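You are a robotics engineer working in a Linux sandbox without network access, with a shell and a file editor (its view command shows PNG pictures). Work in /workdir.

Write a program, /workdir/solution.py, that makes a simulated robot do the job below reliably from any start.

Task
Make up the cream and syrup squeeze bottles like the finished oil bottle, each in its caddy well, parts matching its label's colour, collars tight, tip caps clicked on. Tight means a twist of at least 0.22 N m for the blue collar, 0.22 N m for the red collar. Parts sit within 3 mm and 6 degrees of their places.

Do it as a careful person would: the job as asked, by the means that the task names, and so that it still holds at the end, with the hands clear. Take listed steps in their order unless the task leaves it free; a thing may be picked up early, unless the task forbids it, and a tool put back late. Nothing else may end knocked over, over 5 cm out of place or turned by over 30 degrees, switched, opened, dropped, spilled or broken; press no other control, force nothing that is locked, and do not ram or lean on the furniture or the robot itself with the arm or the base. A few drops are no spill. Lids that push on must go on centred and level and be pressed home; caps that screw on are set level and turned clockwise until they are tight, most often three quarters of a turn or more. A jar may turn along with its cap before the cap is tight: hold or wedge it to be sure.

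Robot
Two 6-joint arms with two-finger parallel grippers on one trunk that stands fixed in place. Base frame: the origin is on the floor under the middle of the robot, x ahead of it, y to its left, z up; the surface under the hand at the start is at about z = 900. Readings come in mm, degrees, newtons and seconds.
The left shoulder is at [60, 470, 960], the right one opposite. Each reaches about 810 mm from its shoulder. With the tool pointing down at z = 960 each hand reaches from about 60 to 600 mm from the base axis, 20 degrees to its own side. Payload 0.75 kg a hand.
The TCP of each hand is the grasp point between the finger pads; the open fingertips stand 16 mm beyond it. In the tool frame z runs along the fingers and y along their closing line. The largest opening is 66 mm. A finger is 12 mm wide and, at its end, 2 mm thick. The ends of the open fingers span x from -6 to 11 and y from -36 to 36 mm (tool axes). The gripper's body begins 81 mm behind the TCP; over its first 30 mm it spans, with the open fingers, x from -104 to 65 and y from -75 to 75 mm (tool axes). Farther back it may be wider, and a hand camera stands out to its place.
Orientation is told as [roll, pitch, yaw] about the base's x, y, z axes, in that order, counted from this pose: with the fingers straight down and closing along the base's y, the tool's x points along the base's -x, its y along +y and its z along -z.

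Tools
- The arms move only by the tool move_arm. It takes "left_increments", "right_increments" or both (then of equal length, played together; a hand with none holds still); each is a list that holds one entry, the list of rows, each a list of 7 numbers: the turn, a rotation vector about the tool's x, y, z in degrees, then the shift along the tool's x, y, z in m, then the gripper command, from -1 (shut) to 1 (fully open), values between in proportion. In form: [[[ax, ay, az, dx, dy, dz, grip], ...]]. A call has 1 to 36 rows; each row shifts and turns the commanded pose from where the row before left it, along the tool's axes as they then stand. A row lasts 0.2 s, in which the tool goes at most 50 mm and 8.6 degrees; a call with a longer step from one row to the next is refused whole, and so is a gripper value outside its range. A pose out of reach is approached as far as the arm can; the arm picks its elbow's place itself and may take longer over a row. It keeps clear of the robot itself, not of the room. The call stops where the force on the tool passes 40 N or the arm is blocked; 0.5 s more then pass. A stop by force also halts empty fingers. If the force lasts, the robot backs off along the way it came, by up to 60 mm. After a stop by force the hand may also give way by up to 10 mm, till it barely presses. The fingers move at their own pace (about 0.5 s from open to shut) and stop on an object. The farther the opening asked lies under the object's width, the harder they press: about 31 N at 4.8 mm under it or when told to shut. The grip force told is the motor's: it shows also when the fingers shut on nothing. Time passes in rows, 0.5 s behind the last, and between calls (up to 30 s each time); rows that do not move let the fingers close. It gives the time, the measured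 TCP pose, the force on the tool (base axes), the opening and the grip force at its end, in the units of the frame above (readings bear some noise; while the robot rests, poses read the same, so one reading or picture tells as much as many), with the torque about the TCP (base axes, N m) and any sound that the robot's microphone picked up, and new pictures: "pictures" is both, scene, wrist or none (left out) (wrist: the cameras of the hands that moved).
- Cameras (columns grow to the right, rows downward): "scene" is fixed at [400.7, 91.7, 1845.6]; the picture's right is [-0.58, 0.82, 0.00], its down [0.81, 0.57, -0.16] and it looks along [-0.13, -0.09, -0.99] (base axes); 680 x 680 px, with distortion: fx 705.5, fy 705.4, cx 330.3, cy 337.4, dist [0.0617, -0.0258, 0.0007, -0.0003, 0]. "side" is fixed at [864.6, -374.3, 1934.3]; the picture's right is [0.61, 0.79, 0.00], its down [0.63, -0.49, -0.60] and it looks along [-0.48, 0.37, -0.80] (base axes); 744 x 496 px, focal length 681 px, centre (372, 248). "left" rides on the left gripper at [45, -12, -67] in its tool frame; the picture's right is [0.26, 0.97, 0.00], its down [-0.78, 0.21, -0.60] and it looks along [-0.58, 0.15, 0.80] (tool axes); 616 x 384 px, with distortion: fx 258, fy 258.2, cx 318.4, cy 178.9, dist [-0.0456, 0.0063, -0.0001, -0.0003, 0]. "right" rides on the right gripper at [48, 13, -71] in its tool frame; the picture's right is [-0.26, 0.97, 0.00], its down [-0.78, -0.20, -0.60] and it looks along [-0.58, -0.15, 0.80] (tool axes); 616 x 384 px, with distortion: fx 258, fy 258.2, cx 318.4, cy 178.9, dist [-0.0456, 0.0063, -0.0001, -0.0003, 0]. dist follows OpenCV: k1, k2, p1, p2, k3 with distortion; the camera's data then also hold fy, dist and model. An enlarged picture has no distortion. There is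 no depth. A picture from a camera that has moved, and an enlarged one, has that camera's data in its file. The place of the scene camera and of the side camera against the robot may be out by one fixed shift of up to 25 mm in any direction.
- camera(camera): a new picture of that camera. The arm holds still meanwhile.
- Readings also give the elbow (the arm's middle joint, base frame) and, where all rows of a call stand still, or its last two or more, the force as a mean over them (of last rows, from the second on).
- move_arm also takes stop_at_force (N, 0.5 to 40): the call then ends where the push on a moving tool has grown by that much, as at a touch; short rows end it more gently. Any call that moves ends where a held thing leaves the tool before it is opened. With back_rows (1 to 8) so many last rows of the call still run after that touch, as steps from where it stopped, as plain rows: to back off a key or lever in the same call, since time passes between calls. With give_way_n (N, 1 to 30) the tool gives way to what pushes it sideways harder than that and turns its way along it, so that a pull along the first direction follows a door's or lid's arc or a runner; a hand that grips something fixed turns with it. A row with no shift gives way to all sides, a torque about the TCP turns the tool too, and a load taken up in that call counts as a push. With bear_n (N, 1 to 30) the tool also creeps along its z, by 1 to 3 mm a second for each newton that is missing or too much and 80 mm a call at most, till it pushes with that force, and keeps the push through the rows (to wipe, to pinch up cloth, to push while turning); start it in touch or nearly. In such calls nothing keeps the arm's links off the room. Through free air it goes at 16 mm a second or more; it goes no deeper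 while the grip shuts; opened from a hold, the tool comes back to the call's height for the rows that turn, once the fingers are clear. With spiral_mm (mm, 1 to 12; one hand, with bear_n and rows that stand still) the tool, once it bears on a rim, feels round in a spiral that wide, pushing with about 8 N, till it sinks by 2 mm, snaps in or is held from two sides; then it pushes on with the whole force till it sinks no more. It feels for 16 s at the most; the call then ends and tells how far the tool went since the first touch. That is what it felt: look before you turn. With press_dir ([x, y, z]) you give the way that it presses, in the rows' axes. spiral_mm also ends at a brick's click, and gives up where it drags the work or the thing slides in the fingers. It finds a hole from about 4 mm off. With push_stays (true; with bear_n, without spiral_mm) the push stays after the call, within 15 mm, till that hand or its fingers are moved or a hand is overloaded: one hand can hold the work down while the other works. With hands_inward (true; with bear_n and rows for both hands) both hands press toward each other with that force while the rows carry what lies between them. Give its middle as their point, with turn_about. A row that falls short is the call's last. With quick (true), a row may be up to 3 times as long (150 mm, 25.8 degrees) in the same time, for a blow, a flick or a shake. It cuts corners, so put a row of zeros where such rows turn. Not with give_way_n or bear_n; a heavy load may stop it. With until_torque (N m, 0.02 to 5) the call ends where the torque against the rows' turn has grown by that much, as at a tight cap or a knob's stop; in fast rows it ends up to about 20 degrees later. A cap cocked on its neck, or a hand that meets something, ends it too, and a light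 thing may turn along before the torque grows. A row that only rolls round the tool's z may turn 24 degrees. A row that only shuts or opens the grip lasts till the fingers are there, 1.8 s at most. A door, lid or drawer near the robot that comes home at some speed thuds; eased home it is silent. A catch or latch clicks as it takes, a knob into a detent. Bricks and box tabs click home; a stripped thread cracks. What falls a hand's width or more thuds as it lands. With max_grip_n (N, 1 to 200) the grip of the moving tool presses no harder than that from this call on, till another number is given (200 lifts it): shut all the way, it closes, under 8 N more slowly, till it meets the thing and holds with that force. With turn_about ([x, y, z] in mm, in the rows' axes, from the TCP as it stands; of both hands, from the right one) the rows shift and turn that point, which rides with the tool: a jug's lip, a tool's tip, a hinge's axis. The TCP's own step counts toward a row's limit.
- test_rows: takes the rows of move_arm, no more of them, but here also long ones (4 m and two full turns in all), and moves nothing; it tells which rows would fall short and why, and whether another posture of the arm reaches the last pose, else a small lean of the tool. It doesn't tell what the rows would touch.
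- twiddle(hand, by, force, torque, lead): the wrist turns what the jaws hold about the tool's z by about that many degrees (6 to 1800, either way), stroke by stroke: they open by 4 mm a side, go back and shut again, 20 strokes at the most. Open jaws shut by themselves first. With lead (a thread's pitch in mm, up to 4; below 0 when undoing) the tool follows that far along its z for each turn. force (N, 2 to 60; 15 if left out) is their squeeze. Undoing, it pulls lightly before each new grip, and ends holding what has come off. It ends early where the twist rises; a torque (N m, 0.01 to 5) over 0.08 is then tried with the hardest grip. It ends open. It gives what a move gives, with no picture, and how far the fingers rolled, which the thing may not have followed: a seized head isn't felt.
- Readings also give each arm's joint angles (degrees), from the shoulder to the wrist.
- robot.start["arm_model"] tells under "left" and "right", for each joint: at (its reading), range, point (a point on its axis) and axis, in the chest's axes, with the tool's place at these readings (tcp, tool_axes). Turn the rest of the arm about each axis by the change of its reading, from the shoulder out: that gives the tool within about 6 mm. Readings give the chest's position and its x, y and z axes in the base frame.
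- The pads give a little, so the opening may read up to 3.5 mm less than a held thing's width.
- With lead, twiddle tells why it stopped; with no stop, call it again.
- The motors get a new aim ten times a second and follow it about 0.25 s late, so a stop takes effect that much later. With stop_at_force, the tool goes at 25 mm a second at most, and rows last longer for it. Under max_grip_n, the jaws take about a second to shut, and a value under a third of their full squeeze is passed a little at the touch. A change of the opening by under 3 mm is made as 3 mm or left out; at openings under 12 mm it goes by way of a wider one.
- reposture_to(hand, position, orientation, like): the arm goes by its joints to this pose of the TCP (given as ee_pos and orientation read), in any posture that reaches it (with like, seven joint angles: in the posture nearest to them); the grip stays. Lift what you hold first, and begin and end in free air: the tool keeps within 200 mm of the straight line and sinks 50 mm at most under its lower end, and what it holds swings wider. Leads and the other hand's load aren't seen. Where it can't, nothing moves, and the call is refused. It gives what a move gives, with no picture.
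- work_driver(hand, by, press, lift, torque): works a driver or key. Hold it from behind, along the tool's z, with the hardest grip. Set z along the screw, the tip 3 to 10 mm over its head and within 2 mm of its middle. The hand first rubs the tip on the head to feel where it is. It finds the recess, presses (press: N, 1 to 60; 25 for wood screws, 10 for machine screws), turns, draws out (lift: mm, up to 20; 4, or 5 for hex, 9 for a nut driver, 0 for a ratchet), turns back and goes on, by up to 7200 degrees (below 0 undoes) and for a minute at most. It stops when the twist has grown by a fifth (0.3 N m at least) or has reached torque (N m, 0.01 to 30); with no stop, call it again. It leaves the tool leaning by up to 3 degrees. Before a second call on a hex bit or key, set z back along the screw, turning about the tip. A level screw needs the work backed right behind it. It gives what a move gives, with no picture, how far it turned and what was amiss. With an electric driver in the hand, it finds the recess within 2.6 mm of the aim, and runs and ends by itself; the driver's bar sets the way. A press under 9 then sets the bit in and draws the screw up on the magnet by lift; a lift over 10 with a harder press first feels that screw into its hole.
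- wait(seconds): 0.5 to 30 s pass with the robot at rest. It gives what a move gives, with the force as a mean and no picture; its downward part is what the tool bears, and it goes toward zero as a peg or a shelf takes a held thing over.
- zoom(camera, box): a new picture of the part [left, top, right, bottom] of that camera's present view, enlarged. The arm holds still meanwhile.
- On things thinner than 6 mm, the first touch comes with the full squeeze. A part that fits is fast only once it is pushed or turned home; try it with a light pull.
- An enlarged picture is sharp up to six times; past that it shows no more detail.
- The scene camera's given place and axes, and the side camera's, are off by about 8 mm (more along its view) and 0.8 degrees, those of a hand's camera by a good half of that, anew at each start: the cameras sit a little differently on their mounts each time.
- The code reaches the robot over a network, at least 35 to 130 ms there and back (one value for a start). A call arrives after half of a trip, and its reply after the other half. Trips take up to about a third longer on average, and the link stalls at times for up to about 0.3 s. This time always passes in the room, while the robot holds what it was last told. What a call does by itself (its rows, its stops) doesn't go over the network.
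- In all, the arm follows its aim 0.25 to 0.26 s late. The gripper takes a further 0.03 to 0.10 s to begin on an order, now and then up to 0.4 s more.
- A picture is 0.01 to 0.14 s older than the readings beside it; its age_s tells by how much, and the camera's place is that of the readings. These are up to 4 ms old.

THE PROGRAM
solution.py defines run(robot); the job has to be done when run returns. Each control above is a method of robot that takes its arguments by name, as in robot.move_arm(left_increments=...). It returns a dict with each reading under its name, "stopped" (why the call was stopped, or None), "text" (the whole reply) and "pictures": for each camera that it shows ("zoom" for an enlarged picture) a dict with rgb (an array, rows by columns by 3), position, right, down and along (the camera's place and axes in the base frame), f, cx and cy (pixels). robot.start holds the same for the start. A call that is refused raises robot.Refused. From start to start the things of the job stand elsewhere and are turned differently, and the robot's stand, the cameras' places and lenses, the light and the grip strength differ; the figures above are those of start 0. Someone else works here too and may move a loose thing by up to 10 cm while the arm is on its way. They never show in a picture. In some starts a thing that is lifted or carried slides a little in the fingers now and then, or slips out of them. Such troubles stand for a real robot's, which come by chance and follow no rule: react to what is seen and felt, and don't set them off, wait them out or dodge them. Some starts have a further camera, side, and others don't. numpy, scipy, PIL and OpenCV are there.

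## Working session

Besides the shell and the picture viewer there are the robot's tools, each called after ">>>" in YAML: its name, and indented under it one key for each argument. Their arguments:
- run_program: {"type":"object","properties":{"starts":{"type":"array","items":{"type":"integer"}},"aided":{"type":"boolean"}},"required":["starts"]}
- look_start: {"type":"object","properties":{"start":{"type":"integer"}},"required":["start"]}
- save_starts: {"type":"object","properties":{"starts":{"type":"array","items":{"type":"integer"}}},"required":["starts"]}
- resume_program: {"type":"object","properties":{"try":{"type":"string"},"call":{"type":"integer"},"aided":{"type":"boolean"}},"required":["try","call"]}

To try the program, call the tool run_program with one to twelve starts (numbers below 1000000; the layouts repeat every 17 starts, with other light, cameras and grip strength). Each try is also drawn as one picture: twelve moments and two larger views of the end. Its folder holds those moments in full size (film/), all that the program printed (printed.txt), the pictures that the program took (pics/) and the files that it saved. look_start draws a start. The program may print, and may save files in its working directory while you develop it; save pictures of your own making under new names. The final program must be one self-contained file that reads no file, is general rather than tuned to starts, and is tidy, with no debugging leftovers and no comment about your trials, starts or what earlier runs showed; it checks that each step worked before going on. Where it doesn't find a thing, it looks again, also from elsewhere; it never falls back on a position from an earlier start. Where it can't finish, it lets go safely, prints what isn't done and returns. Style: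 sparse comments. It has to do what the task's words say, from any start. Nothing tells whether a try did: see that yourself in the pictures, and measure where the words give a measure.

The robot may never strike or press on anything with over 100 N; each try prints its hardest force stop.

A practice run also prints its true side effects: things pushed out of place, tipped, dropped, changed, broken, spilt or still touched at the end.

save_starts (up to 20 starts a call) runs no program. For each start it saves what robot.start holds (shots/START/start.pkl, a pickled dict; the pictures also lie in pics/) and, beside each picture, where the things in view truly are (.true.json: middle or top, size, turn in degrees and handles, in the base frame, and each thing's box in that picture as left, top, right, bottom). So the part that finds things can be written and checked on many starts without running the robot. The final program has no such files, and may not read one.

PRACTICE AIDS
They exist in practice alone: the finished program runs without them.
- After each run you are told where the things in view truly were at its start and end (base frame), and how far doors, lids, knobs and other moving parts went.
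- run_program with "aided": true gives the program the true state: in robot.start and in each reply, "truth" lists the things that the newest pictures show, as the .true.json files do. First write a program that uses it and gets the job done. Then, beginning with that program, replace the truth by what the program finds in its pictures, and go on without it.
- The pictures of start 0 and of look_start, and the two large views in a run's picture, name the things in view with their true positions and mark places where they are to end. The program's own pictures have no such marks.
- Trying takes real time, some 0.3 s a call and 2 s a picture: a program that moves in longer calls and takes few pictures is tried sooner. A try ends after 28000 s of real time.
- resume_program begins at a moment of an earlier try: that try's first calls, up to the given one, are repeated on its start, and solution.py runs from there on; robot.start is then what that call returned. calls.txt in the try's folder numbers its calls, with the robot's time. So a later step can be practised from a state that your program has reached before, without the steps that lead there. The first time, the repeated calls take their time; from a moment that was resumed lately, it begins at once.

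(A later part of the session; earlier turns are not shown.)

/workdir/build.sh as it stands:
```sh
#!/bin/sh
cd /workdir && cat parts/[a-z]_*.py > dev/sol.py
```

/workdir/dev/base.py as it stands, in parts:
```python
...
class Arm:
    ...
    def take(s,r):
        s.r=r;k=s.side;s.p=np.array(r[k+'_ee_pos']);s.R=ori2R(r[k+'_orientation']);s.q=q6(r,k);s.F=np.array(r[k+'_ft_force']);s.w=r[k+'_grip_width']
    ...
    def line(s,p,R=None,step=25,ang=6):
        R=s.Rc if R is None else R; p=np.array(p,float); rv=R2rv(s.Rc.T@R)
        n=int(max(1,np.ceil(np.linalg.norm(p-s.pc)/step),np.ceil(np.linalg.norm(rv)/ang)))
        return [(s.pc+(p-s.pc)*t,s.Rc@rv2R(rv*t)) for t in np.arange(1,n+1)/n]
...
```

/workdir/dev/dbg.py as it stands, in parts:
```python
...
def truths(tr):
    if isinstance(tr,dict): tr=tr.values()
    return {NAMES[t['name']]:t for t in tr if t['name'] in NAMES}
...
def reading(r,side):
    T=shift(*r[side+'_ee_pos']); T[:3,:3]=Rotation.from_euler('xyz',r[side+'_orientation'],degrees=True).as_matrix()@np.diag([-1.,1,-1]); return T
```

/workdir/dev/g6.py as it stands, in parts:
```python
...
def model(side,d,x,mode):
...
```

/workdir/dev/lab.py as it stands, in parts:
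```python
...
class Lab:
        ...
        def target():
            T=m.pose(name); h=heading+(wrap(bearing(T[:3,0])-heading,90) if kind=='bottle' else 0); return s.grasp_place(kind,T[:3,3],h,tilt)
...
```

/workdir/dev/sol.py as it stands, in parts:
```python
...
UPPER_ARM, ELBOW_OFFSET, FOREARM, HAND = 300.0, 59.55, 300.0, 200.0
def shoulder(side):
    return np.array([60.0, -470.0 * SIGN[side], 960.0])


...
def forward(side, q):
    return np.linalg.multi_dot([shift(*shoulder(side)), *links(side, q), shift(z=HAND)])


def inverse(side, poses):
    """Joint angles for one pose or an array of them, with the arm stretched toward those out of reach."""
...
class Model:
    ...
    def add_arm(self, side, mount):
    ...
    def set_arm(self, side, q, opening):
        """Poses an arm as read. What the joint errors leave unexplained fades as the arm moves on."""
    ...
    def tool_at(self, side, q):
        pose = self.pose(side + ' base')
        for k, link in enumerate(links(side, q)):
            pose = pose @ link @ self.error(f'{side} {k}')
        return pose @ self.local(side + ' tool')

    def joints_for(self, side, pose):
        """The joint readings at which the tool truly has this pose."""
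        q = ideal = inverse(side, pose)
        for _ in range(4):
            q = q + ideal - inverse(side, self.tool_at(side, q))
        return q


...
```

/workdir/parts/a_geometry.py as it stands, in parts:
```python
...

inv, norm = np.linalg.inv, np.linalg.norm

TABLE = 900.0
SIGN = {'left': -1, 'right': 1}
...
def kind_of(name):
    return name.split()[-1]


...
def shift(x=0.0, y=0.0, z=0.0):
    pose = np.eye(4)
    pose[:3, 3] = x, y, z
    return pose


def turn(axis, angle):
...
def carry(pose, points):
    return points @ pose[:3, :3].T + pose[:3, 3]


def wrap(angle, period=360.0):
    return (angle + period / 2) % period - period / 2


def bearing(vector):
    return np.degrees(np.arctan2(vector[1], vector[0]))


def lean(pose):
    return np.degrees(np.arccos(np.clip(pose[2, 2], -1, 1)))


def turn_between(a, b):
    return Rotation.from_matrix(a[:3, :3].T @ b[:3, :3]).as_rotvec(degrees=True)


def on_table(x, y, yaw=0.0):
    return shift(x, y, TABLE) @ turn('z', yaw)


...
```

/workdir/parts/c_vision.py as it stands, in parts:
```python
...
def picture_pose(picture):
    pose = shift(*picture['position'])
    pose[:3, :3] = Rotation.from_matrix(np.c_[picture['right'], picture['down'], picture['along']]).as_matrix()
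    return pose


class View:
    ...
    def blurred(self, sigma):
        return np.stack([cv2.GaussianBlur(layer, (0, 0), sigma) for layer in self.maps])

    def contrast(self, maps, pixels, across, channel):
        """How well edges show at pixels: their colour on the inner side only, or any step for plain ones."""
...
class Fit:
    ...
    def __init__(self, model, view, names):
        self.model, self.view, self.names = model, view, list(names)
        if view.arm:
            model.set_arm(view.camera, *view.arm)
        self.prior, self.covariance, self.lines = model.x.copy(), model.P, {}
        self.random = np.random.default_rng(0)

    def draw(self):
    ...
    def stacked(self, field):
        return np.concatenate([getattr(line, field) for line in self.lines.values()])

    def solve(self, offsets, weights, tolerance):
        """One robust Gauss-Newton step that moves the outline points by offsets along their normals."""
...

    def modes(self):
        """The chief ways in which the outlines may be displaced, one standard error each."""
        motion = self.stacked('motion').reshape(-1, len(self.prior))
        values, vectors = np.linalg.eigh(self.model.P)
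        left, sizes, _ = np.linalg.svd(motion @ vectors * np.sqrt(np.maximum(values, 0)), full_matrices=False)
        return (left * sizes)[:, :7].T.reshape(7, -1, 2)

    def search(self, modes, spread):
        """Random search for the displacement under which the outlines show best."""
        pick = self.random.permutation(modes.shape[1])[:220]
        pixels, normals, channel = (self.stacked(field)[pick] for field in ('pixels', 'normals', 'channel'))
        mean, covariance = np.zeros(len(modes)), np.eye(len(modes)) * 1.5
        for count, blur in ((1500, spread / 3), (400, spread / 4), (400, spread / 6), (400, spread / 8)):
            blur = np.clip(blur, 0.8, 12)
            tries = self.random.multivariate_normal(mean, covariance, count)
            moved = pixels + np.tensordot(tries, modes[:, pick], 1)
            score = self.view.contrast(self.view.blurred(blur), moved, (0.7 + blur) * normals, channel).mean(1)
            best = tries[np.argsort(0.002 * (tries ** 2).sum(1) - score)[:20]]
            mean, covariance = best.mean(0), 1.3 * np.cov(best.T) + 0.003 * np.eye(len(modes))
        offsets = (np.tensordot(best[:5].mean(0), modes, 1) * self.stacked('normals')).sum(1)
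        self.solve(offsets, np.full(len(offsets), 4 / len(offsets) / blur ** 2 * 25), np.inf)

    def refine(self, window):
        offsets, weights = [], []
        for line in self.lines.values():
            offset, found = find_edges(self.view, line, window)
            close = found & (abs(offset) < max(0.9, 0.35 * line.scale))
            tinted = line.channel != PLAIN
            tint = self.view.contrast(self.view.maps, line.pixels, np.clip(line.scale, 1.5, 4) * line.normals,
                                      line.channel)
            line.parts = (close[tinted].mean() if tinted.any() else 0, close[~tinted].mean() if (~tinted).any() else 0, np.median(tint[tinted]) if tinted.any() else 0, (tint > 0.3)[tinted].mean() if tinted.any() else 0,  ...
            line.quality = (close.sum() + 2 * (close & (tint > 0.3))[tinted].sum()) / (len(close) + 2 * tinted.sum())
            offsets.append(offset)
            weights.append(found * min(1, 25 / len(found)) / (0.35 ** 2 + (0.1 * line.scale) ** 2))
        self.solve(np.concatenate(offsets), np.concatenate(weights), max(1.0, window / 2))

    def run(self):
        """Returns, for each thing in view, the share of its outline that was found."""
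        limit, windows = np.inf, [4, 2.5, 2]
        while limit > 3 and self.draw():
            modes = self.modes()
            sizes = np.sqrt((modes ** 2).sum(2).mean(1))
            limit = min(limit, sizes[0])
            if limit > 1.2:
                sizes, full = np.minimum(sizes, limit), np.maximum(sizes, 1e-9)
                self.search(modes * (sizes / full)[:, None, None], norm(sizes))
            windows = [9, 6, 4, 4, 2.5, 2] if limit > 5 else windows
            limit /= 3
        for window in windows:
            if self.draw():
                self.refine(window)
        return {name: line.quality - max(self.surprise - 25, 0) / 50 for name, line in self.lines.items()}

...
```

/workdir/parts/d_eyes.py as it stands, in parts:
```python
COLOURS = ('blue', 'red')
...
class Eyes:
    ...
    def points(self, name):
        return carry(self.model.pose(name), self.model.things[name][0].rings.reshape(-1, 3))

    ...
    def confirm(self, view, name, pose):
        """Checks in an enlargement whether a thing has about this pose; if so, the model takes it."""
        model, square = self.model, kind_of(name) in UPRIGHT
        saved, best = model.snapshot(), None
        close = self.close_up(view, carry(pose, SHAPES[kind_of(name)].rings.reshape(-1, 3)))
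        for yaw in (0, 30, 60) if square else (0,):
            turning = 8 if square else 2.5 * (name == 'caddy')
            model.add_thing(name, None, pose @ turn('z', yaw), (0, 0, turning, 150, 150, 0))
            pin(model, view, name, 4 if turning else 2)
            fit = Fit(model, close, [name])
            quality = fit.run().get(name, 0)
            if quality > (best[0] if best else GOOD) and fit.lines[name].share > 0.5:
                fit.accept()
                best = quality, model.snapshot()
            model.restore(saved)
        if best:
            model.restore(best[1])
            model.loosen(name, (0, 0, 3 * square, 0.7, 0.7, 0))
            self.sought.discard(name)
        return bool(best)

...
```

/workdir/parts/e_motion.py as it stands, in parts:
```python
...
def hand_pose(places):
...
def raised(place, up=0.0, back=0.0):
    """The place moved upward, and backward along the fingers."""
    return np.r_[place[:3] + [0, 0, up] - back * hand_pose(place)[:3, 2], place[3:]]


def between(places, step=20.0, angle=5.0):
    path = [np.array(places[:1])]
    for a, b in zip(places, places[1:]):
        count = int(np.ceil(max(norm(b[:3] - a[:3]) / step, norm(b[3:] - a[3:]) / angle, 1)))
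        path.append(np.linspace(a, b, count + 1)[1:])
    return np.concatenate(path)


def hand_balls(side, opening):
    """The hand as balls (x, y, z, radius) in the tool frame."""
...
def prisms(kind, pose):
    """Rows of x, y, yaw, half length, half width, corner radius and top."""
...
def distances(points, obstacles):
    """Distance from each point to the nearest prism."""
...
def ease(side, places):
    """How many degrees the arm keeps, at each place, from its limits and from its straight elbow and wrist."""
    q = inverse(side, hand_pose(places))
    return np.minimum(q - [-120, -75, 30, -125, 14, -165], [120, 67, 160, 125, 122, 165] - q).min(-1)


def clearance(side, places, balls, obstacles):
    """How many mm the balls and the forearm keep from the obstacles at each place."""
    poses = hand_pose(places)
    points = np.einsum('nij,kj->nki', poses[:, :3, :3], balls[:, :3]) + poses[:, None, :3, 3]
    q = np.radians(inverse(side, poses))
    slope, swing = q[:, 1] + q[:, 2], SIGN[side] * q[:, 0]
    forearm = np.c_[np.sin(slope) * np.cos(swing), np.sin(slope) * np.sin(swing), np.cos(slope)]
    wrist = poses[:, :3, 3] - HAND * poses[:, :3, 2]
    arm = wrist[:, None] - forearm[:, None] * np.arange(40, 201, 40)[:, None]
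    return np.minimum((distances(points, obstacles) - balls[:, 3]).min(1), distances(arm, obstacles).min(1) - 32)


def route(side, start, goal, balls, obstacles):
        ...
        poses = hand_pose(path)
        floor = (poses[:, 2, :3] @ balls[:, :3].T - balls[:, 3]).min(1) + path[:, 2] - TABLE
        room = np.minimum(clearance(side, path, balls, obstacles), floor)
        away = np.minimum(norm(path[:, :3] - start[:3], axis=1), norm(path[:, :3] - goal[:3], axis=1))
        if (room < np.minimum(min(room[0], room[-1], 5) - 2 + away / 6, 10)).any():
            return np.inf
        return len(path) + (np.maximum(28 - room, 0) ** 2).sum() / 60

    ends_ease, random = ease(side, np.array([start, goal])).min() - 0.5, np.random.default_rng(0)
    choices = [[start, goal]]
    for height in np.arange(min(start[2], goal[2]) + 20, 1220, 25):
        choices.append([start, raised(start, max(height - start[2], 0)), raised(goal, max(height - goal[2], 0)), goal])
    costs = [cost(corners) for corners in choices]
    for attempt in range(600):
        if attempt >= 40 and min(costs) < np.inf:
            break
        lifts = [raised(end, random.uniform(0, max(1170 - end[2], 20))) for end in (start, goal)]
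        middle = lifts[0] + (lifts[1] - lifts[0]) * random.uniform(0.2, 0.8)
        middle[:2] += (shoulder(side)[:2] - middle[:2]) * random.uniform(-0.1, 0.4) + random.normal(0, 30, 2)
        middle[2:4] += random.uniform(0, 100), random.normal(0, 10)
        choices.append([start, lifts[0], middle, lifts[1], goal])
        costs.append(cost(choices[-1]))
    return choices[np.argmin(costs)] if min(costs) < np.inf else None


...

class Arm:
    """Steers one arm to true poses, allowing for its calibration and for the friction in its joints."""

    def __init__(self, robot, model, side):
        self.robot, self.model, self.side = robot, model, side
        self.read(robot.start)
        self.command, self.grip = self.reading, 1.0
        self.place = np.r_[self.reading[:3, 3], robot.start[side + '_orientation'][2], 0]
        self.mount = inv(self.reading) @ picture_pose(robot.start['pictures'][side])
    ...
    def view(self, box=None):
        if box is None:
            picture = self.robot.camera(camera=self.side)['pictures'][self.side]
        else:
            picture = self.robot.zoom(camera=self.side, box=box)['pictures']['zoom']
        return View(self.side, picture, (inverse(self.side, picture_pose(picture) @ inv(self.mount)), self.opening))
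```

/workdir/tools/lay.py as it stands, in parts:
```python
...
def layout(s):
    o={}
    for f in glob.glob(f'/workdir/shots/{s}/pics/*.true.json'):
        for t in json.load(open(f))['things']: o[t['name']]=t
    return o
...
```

View /workdir/view/a.png

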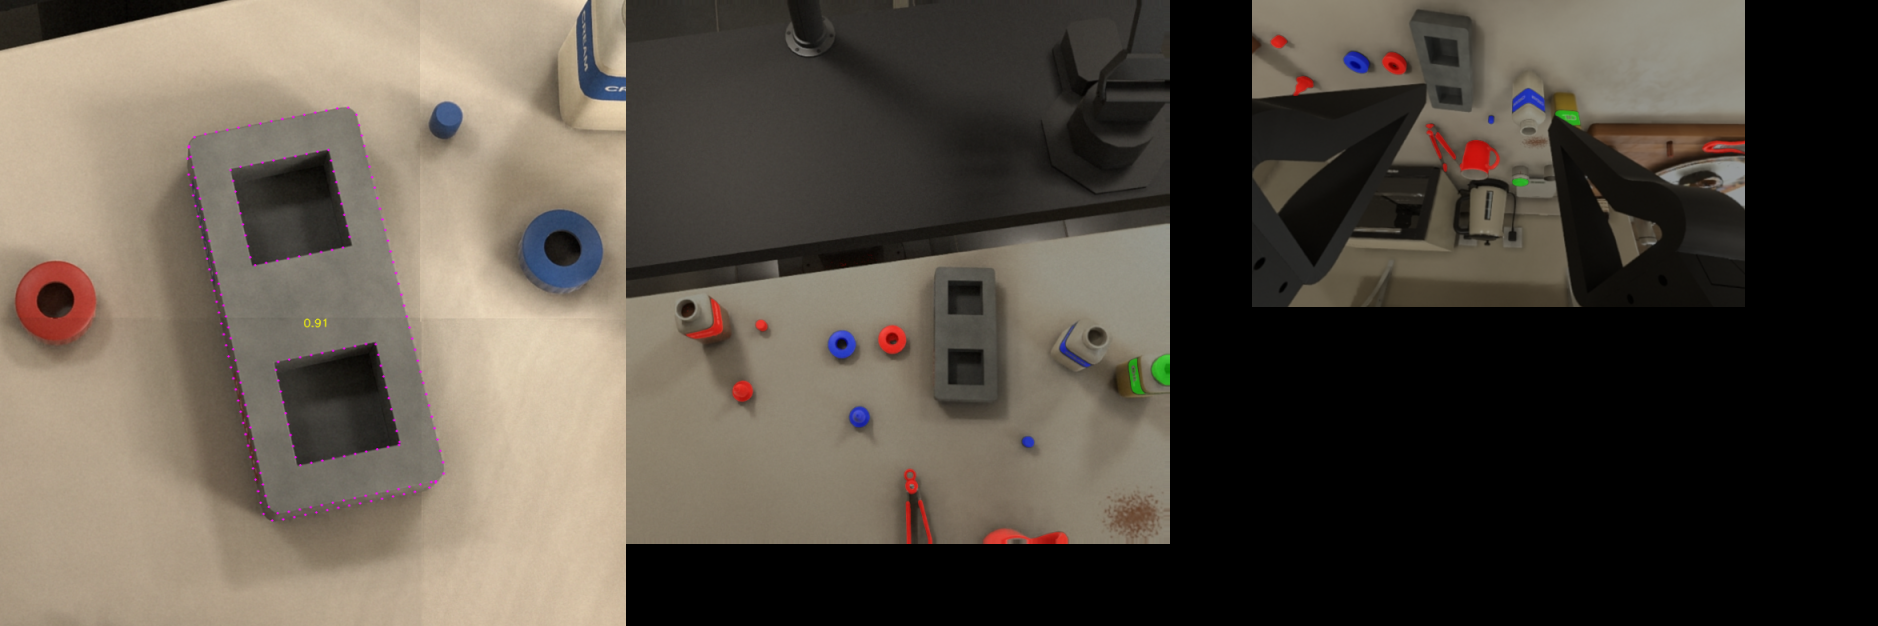

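```bash
cd /workdir; python3 - <<'E'
s=open('parts/c_vision.py').read()
old=s[s.index("    def modes(self):"):s.index("    def refine(self")]
new='''    def modes(self):
        """The chief ways in which the outlines may be displaced, one standard error each, and how far they are."""
        motion = self.stacked('motion').reshape(-1, len(self.prior))
        values, vectors = np.linalg.eigh(self.model.P)
        errors = np.sqrt(np.maximum(values, 1e-12))
        left, sizes, right = np.linalg.svd(motion @ vectors * errors, full_matrices=False)
        return (left * sizes)[:, :7].T.reshape(7, -1, 2), right[:7] @ ((self.model.x - self.prior) @ vectors / errors)

    def search(self, limit):
        """Random search for the displacement under which the outlines show best; gives the range searched."""
        modes, gone = self.modes()
        sizes = np.sqrt((modes ** 2).sum(2).mean(1)) + 1e-9
        limit = min(limit, sizes[0])
        if limit < 1.2:
            return limit
        widths = np.minimum(limit / sizes, 1)
        pick = RANDOM.permutation(modes.shape[1])[:220]
        pixels, normals, channel = (self.stacked(field)[pick] for field in ('pixels', 'normals', 'channel'))
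        mean, covariance = np.zeros(len(modes)), 1.5 * np.diag(widths ** 2)
        for count, fineness in ((1500, 3), (400, 4), (400, 6), (400, 8)):
            blur = np.clip(norm(widths * sizes) / fineness, 0.8, 12)
            tries = RANDOM.multivariate_normal(mean, covariance, count)
            moved = pixels + np.tensordot(tries, modes[:, pick], 1)
            score = self.view.contrast(self.view.blurred(blur), moved, (0.7 + blur) * normals, channel).mean(1)
            best = tries[np.argsort(0.003 * ((gone + tries) ** 2).sum(1) - score)[:20]]
            mean, covariance = best.mean(0), 1.3 * np.cov(best.T) + 0.003 * np.diag(widths ** 2)
        offsets = (np.tensordot(best[:5].mean(0), modes, 1) * self.stacked('normals')).sum(1)
        self.solve(offsets, np.full(len(offsets), 100 / len(offsets) / blur ** 2), np.inf)
        return limit

'''
s=s.replace(old,new)
old=s[s.index("        limit, windows = np.inf"):s.index("        for window in windows:")]
new='''        limit, windows = np.inf, [4, 2.5, 2]
        while limit > 3 and self.draw():
            limit = self.search(limit) / 3
            windows = [9, 6, 4, 4, 2.5, 2] if limit > 1.5 else windows
'''
s=s.replace(old,new).replace("        self.random = np.random.default_rng(0)\n","").replace("max(self.surprise - 25, 0) / 50","max(self.surprise - 22, 0) / 35")
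open('parts/c_vision.py','w').write(s)
s=open('parts/a_geometry.py').read()
s=s.replace("inv, norm = np.linalg.inv, np.linalg.norm\n","inv, norm = np.linalg.inv, np.linalg.norm\nRANDOM = np.random.default_rng(0)\n")
open('parts/a_geometry.py','w').write(s)
s=open('parts/d_eyes.py').read()
s=s.replace("for yaw in (0, 30, 60) if square else (0,):\n","for yaw in (0, 30, 60) if square else (0, 0):\n            if best and best[0] > 0.85:\n                break\n")
open('parts/d_eyes.py','w').write(s)

s=open('parts/e_motion.py').read()
s=s[:s.index("class Arm:")]+'''class Trouble(Exception):
    """A step did not go as meant."""


def friction(q, way):
    """How many degrees each joint's command must lead it while it turns this way (1 or -1 for each)."""
    slopes = np.sin(np.radians([q[1], q[1] + q[2], q[1] + q[2] + q[4]]))
    reach = (ELBOW_OFFSET + slopes @ [UPPER_ARM, FOREARM, HAND] - 450) / 100
    sag = [0.05, -1 - 0.27 * reach, -0.1, -0.1, 0.1 - 0.7 * slopes[2], 0.05]
    return sag + way * np.array([0.08, 0.92 + 0.1 * reach, 0.18, 0.06, 0.13, 0.08])


class Arm:
    """Steers one arm to true poses, allowing for its calibration and for the friction in its joints."""

    def __init__(self, robot, model, side):
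        self.robot, self.model, self.side, self.sounds = robot, model, side, []
        self.read(robot.start)
        self.way, self.bias, self.in_step = np.ones(6), np.zeros((2, 6)), True
        self.command, self.grip = forward(side, self.q + [0, -0.8, 0, 0, 0, 0]), 1.0
        self.place = np.r_[self.reading[:3, 3], robot.start[side + '_orientation'][2], 0]
        self.mount = inv(self.reading) @ picture_pose(robot.start['pictures'][side])
        self.held, self.pivot = None, np.zeros(3)
        model.add_arm(side, self.mount)
        model.set_arm(side, self.q, self.opening)

    def read(self, reply):
        self.opening = reply[self.side + '_grip_width']
        self.force, self.torque = (np.array(reply[self.side + key]) for key in ('_ft_force', '_wrist_torque'))
        self.sounds += [line for line in reply.get('text', '').splitlines() if line.startswith('heard')]
        self.reading = shift(*reply[self.side + '_ee_pos'])
        self.reading[:3, :3] = Rotation.from_euler(
            'xyz', reply[self.side + '_orientation'], degrees=True).as_matrix() @ np.diag([-1.0, 1, -1])
        self.q = inverse(self.side, self.reading)

    def pose(self):
        return self.model.tool_at(self.side, self.q)

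    def lead(self, q):
        return friction(q, self.way) + np.where(self.way > 0, self.bias[1], self.bias[0])

    def send(self, poses, **options):
        rows = []
        for pose in poses:
            turning, moving = turn_between(self.command, pose), pose[:3, 3] - self.command[:3, 3]
            count = int(max(norm(turning) / 8, norm(moving) / 45)) + 1
            for _ in range(count):
                rows.append([*turning / count, *self.command[:3, :3].T @ moving / count / 1000, self.grip])
                self.command = shift(*moving / count) @ self.command
                self.command[:3, :3] = self.command[:3, :3] @ Rotation.from_rotvec(
                    turning / count, degrees=True).as_matrix()
        for k in range(0, len(rows), 36):
            reply = self.robot.move_arm(**{self.side + '_increments': [np.array(rows[k:k + 36]).tolist()]}, **options)
            self.read(reply)
            self.model.set_arm(self.side, self.q, self.opening)
            if reply['stopped']:
                self.halt(reply['stopped'])
        if norm(self.command[:3, 3] - self.reading[:3, 3]) > 70:
            self.halt('the arm fell short')

    def halt(self, reason):
        """After a stop the robot's command is known only to lie near the reading."""
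        pose = self.pose()
        heading = bearing(pose[:3, 1]) - 90
        self.place = np.r_[pose[:3, 3], self.place[3] + wrap(heading - self.place[3]), 180 - lean(pose)]
        self.command, self.in_step = forward(self.side, self.q + friction(self.q, 0)), False
        raise Trouble(reason)

    def joints_near(self, place, last):
        """Joints for a place. The shoulder has much play, so the tool tilts a little before that turns back."""
        pose = hand_pose(place)
        q = self.model.joints_for(self.side, pose)
        if (q[1] - last[1]) * self.way[1] < 0:
            tilted = pose @ shift(*self.pivot) @ turn('y', 1) @ shift(*-self.pivot)
            slack = inverse(self.side, tilted) - inverse(self.side, pose)
            if abs(last[1] - q[1]) < 0.8 * abs(slack[1]):
                q += slack * (last[1] - q[1]) / slack[1]
        return q

    def follow(self, places, touching=False):
        """Goes through the places, one row each, and learns from the miss; not from its height while touching."""
        q, poses = self.q, []
        for place in places:
            last, q = q, self.joints_near(place, q)
            self.way = np.where(abs(q - last) > 0.03, np.sign(q - last), self.way)
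            poses.append(forward(self.side, q + self.lead(q)))
        self.place = np.array(places[-1], float)
        self.send(poses + poses[-1:] * (1 + (len(poses) > 4)))
        if not self.in_step:
            self.command, self.in_step = forward(self.side, self.q + self.lead(self.q)), len(poses) > 2
            return
        if touching:
            q = inverse(self.side, shift(z=-self.miss()[2]) @ forward(self.side, q))
        own = np.array([self.way < 0, self.way > 0])
        self.bias += np.clip(0.7 * (q - self.q), -1, 1) * np.where(own, 1, [1, 0.5, 1, 1, 1, 1])

    def miss(self):
        """From where the pivot is to where it should be."""
        return carry(hand_pose(self.place), self.pivot) - carry(self.pose(), self.pivot)

    def move(self, place, step=10.0, touching=False):
        self.follow(between([self.place, place], step)[1:], touching)

    def settle(self, place, tolerance=0.6, tries=7):
        for _ in range(tries):
            self.move(place)
            if norm(self.miss() * [1, 1, 0.5]) < tolerance:
                break

    def set_grip(self, opening, force=200):
        self.grip = float(np.clip(opening / 33 - 1, -1, 1))
        self.send([self.command], max_grip_n=force)
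'''
s=s.replace("ends_ease, random = ease(side, np.array([start, goal])).min() - 0.5, np.random.default_rng(0)","ends_ease = ease(side, np.array([start, goal])).min() - 0.5").replace("random.uniform","RANDOM.uniform").replace("random.normal","RANDOM.normal")
s=s.replace('''    """The place moved upward, and backward along the fingers."""
    return np.r_[place[:3] + [0, 0, up] - back * hand_pose(place)[:3, 2], place[3:]]''','''    """One place or many, moved upward and backward along the fingers."""
    return np.concatenate([place[..., :3] + [0, 0, up] - back * hand_pose(place)[..., :3, 2], place[..., 3:]], -1)''')
s=s.replace('''    return np.minimum((distances(points, obstacles) - balls[:, 3]).min(1), distances(arm, obstacles).min(1) - 32)''','''    gaps = np.minimum(distances(points, obstacles), points[..., 2] - TABLE + 15 * (balls[:, 3] == 0)) - balls[:, 3]
    return np.minimum(gaps.min(1), distances(arm, obstacles).min(1) - 32)''')
s=s.replace('"""How many mm the balls and the forearm keep from the obstacles at each place."""','"""How many mm the balls and the forearm keep from the obstacles, and the hand\'s body from the counter."""')
open('parts/e_motion.py','w').write(s)
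E
cat > parts/f_plan.py <<'E'


# ---------------------------------------------------------------- planning

PARTS = ('bottle', 'nozzle', 'collar', 'cap')
# Grip height and width; height of the seat in the caddy or bottle; over the seat, where the part is clear of
# everything and where it enters its narrow fit.
FIT = {kind: SimpleNamespace(grip=grip, width=width, seat=seat, clear=clear, entry=entry)
       for kind, grip, width, seat, clear, entry in [
           ('bottle', 78.5, 46.8, 8.0, 28, 28), ('nozzle', 22.0, 15.0, 115.2, 9, 9),
           ('collar', 11.5, 37.3, 118.9, 46, 10), ('cap', 12.5, 13.8, 151.8, 13, 13)]}
PAD = np.array([1.5, 0, 10.5])
COLLAR_TIGHT, PITCH = 113.1, 3.0
TILTS = np.array([21, 28, 35, 42, 49, 56, 63.0])
NO_WAY = 1000.0


def open_width(kind):
    return min(FIT[kind].width + 23, 66)


def grip_places(kind, position, headings, tilts):
    """Places at which the pads hold a thing that stands at position."""
    places = np.stack(np.broadcast_arrays(0.0, 0.0, 0.0, headings, tilts), -1)
    places[..., :3] = position + [0, 0, FIT[kind].grip] - hand_pose(places)[..., :3, :3] @ PAD
    return places


def strain(side, stations, balls, obstacles):
    """How awkward it is to pass through stations (arrays of places of one shape); NO_WAY where it can't be done."""
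    places = np.reshape(stations, (len(stations), -1, 5))
    spare = ease(side, places).min(0)
    room = np.zeros(len(spare))
    middle = places[0, 0, :2]
    near = [prism for prism in obstacles if norm(prism[:2] - middle) < 330]
    if (spare > 0).any():
        room[spare > 0] = np.min([clearance(side, row[spare > 0], balls, near) for row in places], 0)
    cost = np.maximum(16 - room, 0) ** 2 / 12 + np.maximum(14 - spare, 0) ** 2 / 30
    return np.where(room > 3, cost, NO_WAY).reshape(np.shape(stations)[1:-1])


def best_grips(side, kind, pose, obstacles, moves):
    """For each tilt, the cost and heading of the best grip on a thing; moves are its (up, back) displacements."""
    radial = bearing(pose[:3, 3] - shoulder(side))
    turns = np.arange(-84, 85, 12.0)
    if kind == 'bottle':
        turns = wrap(bearing(pose[:3, 0]) - radial, 90) + np.array([-90, 0, 90])
    places = grip_places(kind, pose[:3, 3], radial + turns, TILTS[:, None])
    stations = [raised(places, up, back) for up, back in moves]
    cost = strain(side, stations, hand_balls(side, open_width(kind)), obstacles) + (turns / 45) ** 2
    return cost.min(1) + ((TILTS - 34) / 14) ** 2, radial + turns[cost.argmin(1)]


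def taking(side, kind, pose, obstacles):
    return best_grips(side, kind, pose, obstacles, [(0, 0), (0, 22), (0, 45), (35, 0)])


def putting(side, kind, pose, obstacles):
    return best_grips(side, kind, pose, obstacles, [(0, 0), (FIT[kind].clear + 14, 0), (6, 22), (12, 45)])


def plan_transfer(kind, source, target, obstacles, sides=SIGN):
    """The arm, tilt and headings with which one grip best takes a thing from source to target."""
    plans = []
    for side in sides:
        (take, take_heading), (put, put_heading) = (
            taking(side, kind, source, obstacles), putting(side, kind, target, obstacles))
        k = np.argmin(take + put)
        plans.append(SimpleNamespace(cost=take[k] + put[k], side=side, tilt=TILTS[k], take=take_heading[k],
                                     put=put_heading[k], spot=None))
    return min(plans, key=lambda plan: plan.cost)


def free_spots(known, obstacles):
    """Spots between places where things were seen standing, roomiest first."""
    spots = np.array([np.r_[(a + b) / 2, TABLE + 5] for a, b in itertools.combinations_with_replacement(known, 2)])
    room, chosen = distances(spots, obstacles), []
    for k in np.argsort(-room):
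        if room[k] > 38 and all(norm(spots[k, :2] - other) > 45 for other in chosen):
            chosen.append(spots[k, :2])
    return chosen


def plan_move(kind, source, target, obstacles, known):
    """A transfer to the target, or to a spot on the counter from which a second one gets there more easily."""
    best = plan_transfer(kind, source, target, obstacles)
    if best.cost > 25:
        for spot in free_spots(known, obstacles)[:10]:
            pose = on_table(*spot, bearing(np.r_[spot, 0] - [60, 0, 0]))
            first = plan_transfer(kind, source, pose, obstacles)
            if first.cost + 15 < best.cost:
                first.cost += 15 + plan_transfer(kind, pose, target, obstacles).cost
                first.spot = pose
                best = min(best, first, key=lambda plan: plan.cost)
    return best


def plan_strokes(position, obstacles):
    """The arm, tilt and headings, from first to last, for the longest easy strokes on a collar."""
    best = SimpleNamespace(cost=NO_WAY)
    for side in SIGN:
        headings = bearing(position - shoulder(side)) + np.arange(90, -91, -10.0)
        places = grip_places('collar', position, headings, TILTS[:, None])
        balls = hand_balls(side, 52)
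        cost = strain(side, [places, raised(places, -6)], balls, obstacles)
        way_in = strain(side, [raised(places, 6, 22), raised(places, 12, 45)], balls, obstacles)
        for k, (i, j) in itertools.product(range(len(TILTS)), itertools.combinations(range(len(headings)), 2)):
            total = (cost[k, i:j + 1].max() + way_in[k, i:j + 1].min() + 70 / (j - i) + ((TILTS[k] - 34) / 14) ** 2
                     + abs(i + j - 18) / 8)
            if 2 <= j - i <= 10 and total < best.cost:
                best = SimpleNamespace(cost=total, side=side, tilt=TILTS[k], first=headings[i], last=headings[j],
                                       entry=headings[i + way_in[k, i:j + 1].argmin()])
    return best
E
./build.sh
cat > dev/t15.py <<'E'
from dbg import *
from lay import layout
def obst(P,skip): return [p for n,T in P.items() if n not in skip for p in prisms(kind_of(n),T)]
for k in map(int,sys.argv[1:]) if sys.argv[1:] else range(17):
    TR=truths(layout(k)); t0=time.time()
    for order in(COLOURS,COLOURS[::-1]):
        P={n:on_table(*t['centre'][:2],t['yaw']) for n,t in TR.items()}; known=[T[:2,3] for T in P.values()]; o=''; tot=0
        for c in order:
            well=P['caddy']@shift(-48 if c=='blue' else 48,0,8); stack=[f'{c} {x}' for x in PARTS]
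            for i,kind in enumerate(PARTS):
                n=f'{c} {kind}'; tg=well if i==0 else well@shift(z=FIT[kind].seat)
                p=plan_move(kind,P[n],tg,obst(P,stack[:i+1])+(prisms('bottle',well)[:1] if i else []),known); P[n]=tg; tot+=p.cost
                o+=' %s%d:%.0f%s'%(p.side[0],p.tilt,p.cost,'*' if p.spot is not None else '')
                if kind=='collar':
                    p=plan_strokes(tg[:3,3],obst(P,stack[:3])+prisms('bottle',well)[:1]); tot+=p.cost; o+=' [%s%d %d:%.0f]'%(p.side[0],p.tilt,p.first-p.last,p.cost) if p.cost<NO_WAY else ' [none]'
            o+=' |'
        print(k,order[0][0],'%4.0f'%tot,o,'%.0fs'%(time.time()-t0))
E
python3 dev/t15.py
```

```text
Traceback (most recent call last):
  File "/workdir/dev/t15.py", line 12, in <module>
    p=plan_move(kind,P[n],tg,obst(P,stack[:i+1])+(prisms('bottle',well)[:1] if i else []),known); P[n]=tg; tot+=p.cost
  File "/workdir/dev/sol.py", line 1069, in plan_move
    best = plan_transfer(kind, source, target, obstacles)
  File "/workdir/dev/sol.py", line 1050, in plan_transfer
    taking(side, kind, source, obstacles), putting(side, kind, target, obstacles))
    ~~~~~~^^^^^^^^^^^^^^^^^^^^^^^^^^^^^^^
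  File "/workdir/dev/sol.py", line 1038, in taking
    return best_grips(side, kind, pose, obstacles, [(0, 0), (0, 22), (0, 45), (35, 0)])
  File "/workdir/dev/sol.py", line 1031, in best_grips
    places = grip_places(kind, pose[:3, 3], radial + turns, TILTS[:, None])
  File "/workdir/dev/sol.py", line 1008, in grip_places
    places[..., :3] = position + [0, 0, FIT[kind].grip] - hand_pose(places)[..., :3, :3] @ PAD
                                                          ~~~~~~~~~^^^^^^^^
  File "/workdir/dev/sol.py", line 763, in hand_pose
    pose[..., :3, :3] = Rotation.from_euler('ZY', angles, degrees=True).as_matrix()
                        ~~~~~~~~~~~~~~~~~~~^^^^^^^^^^^^^^^^^^^^^^^^^^^^
  File "scipy/spatial/transform/_rotation.pyx", line 1428, in scipy.spatial.transform._rotation.Rotation.from_euler
  File "scipy/spatial/transform/_rotation.pyx", line 541, in scipy.spatial.transform._rotation._format_angles
ValueError: Expected `angles` to be at most 2-dimensional with width equal to number of axes specified, got (7, 3, 2) for shape
```

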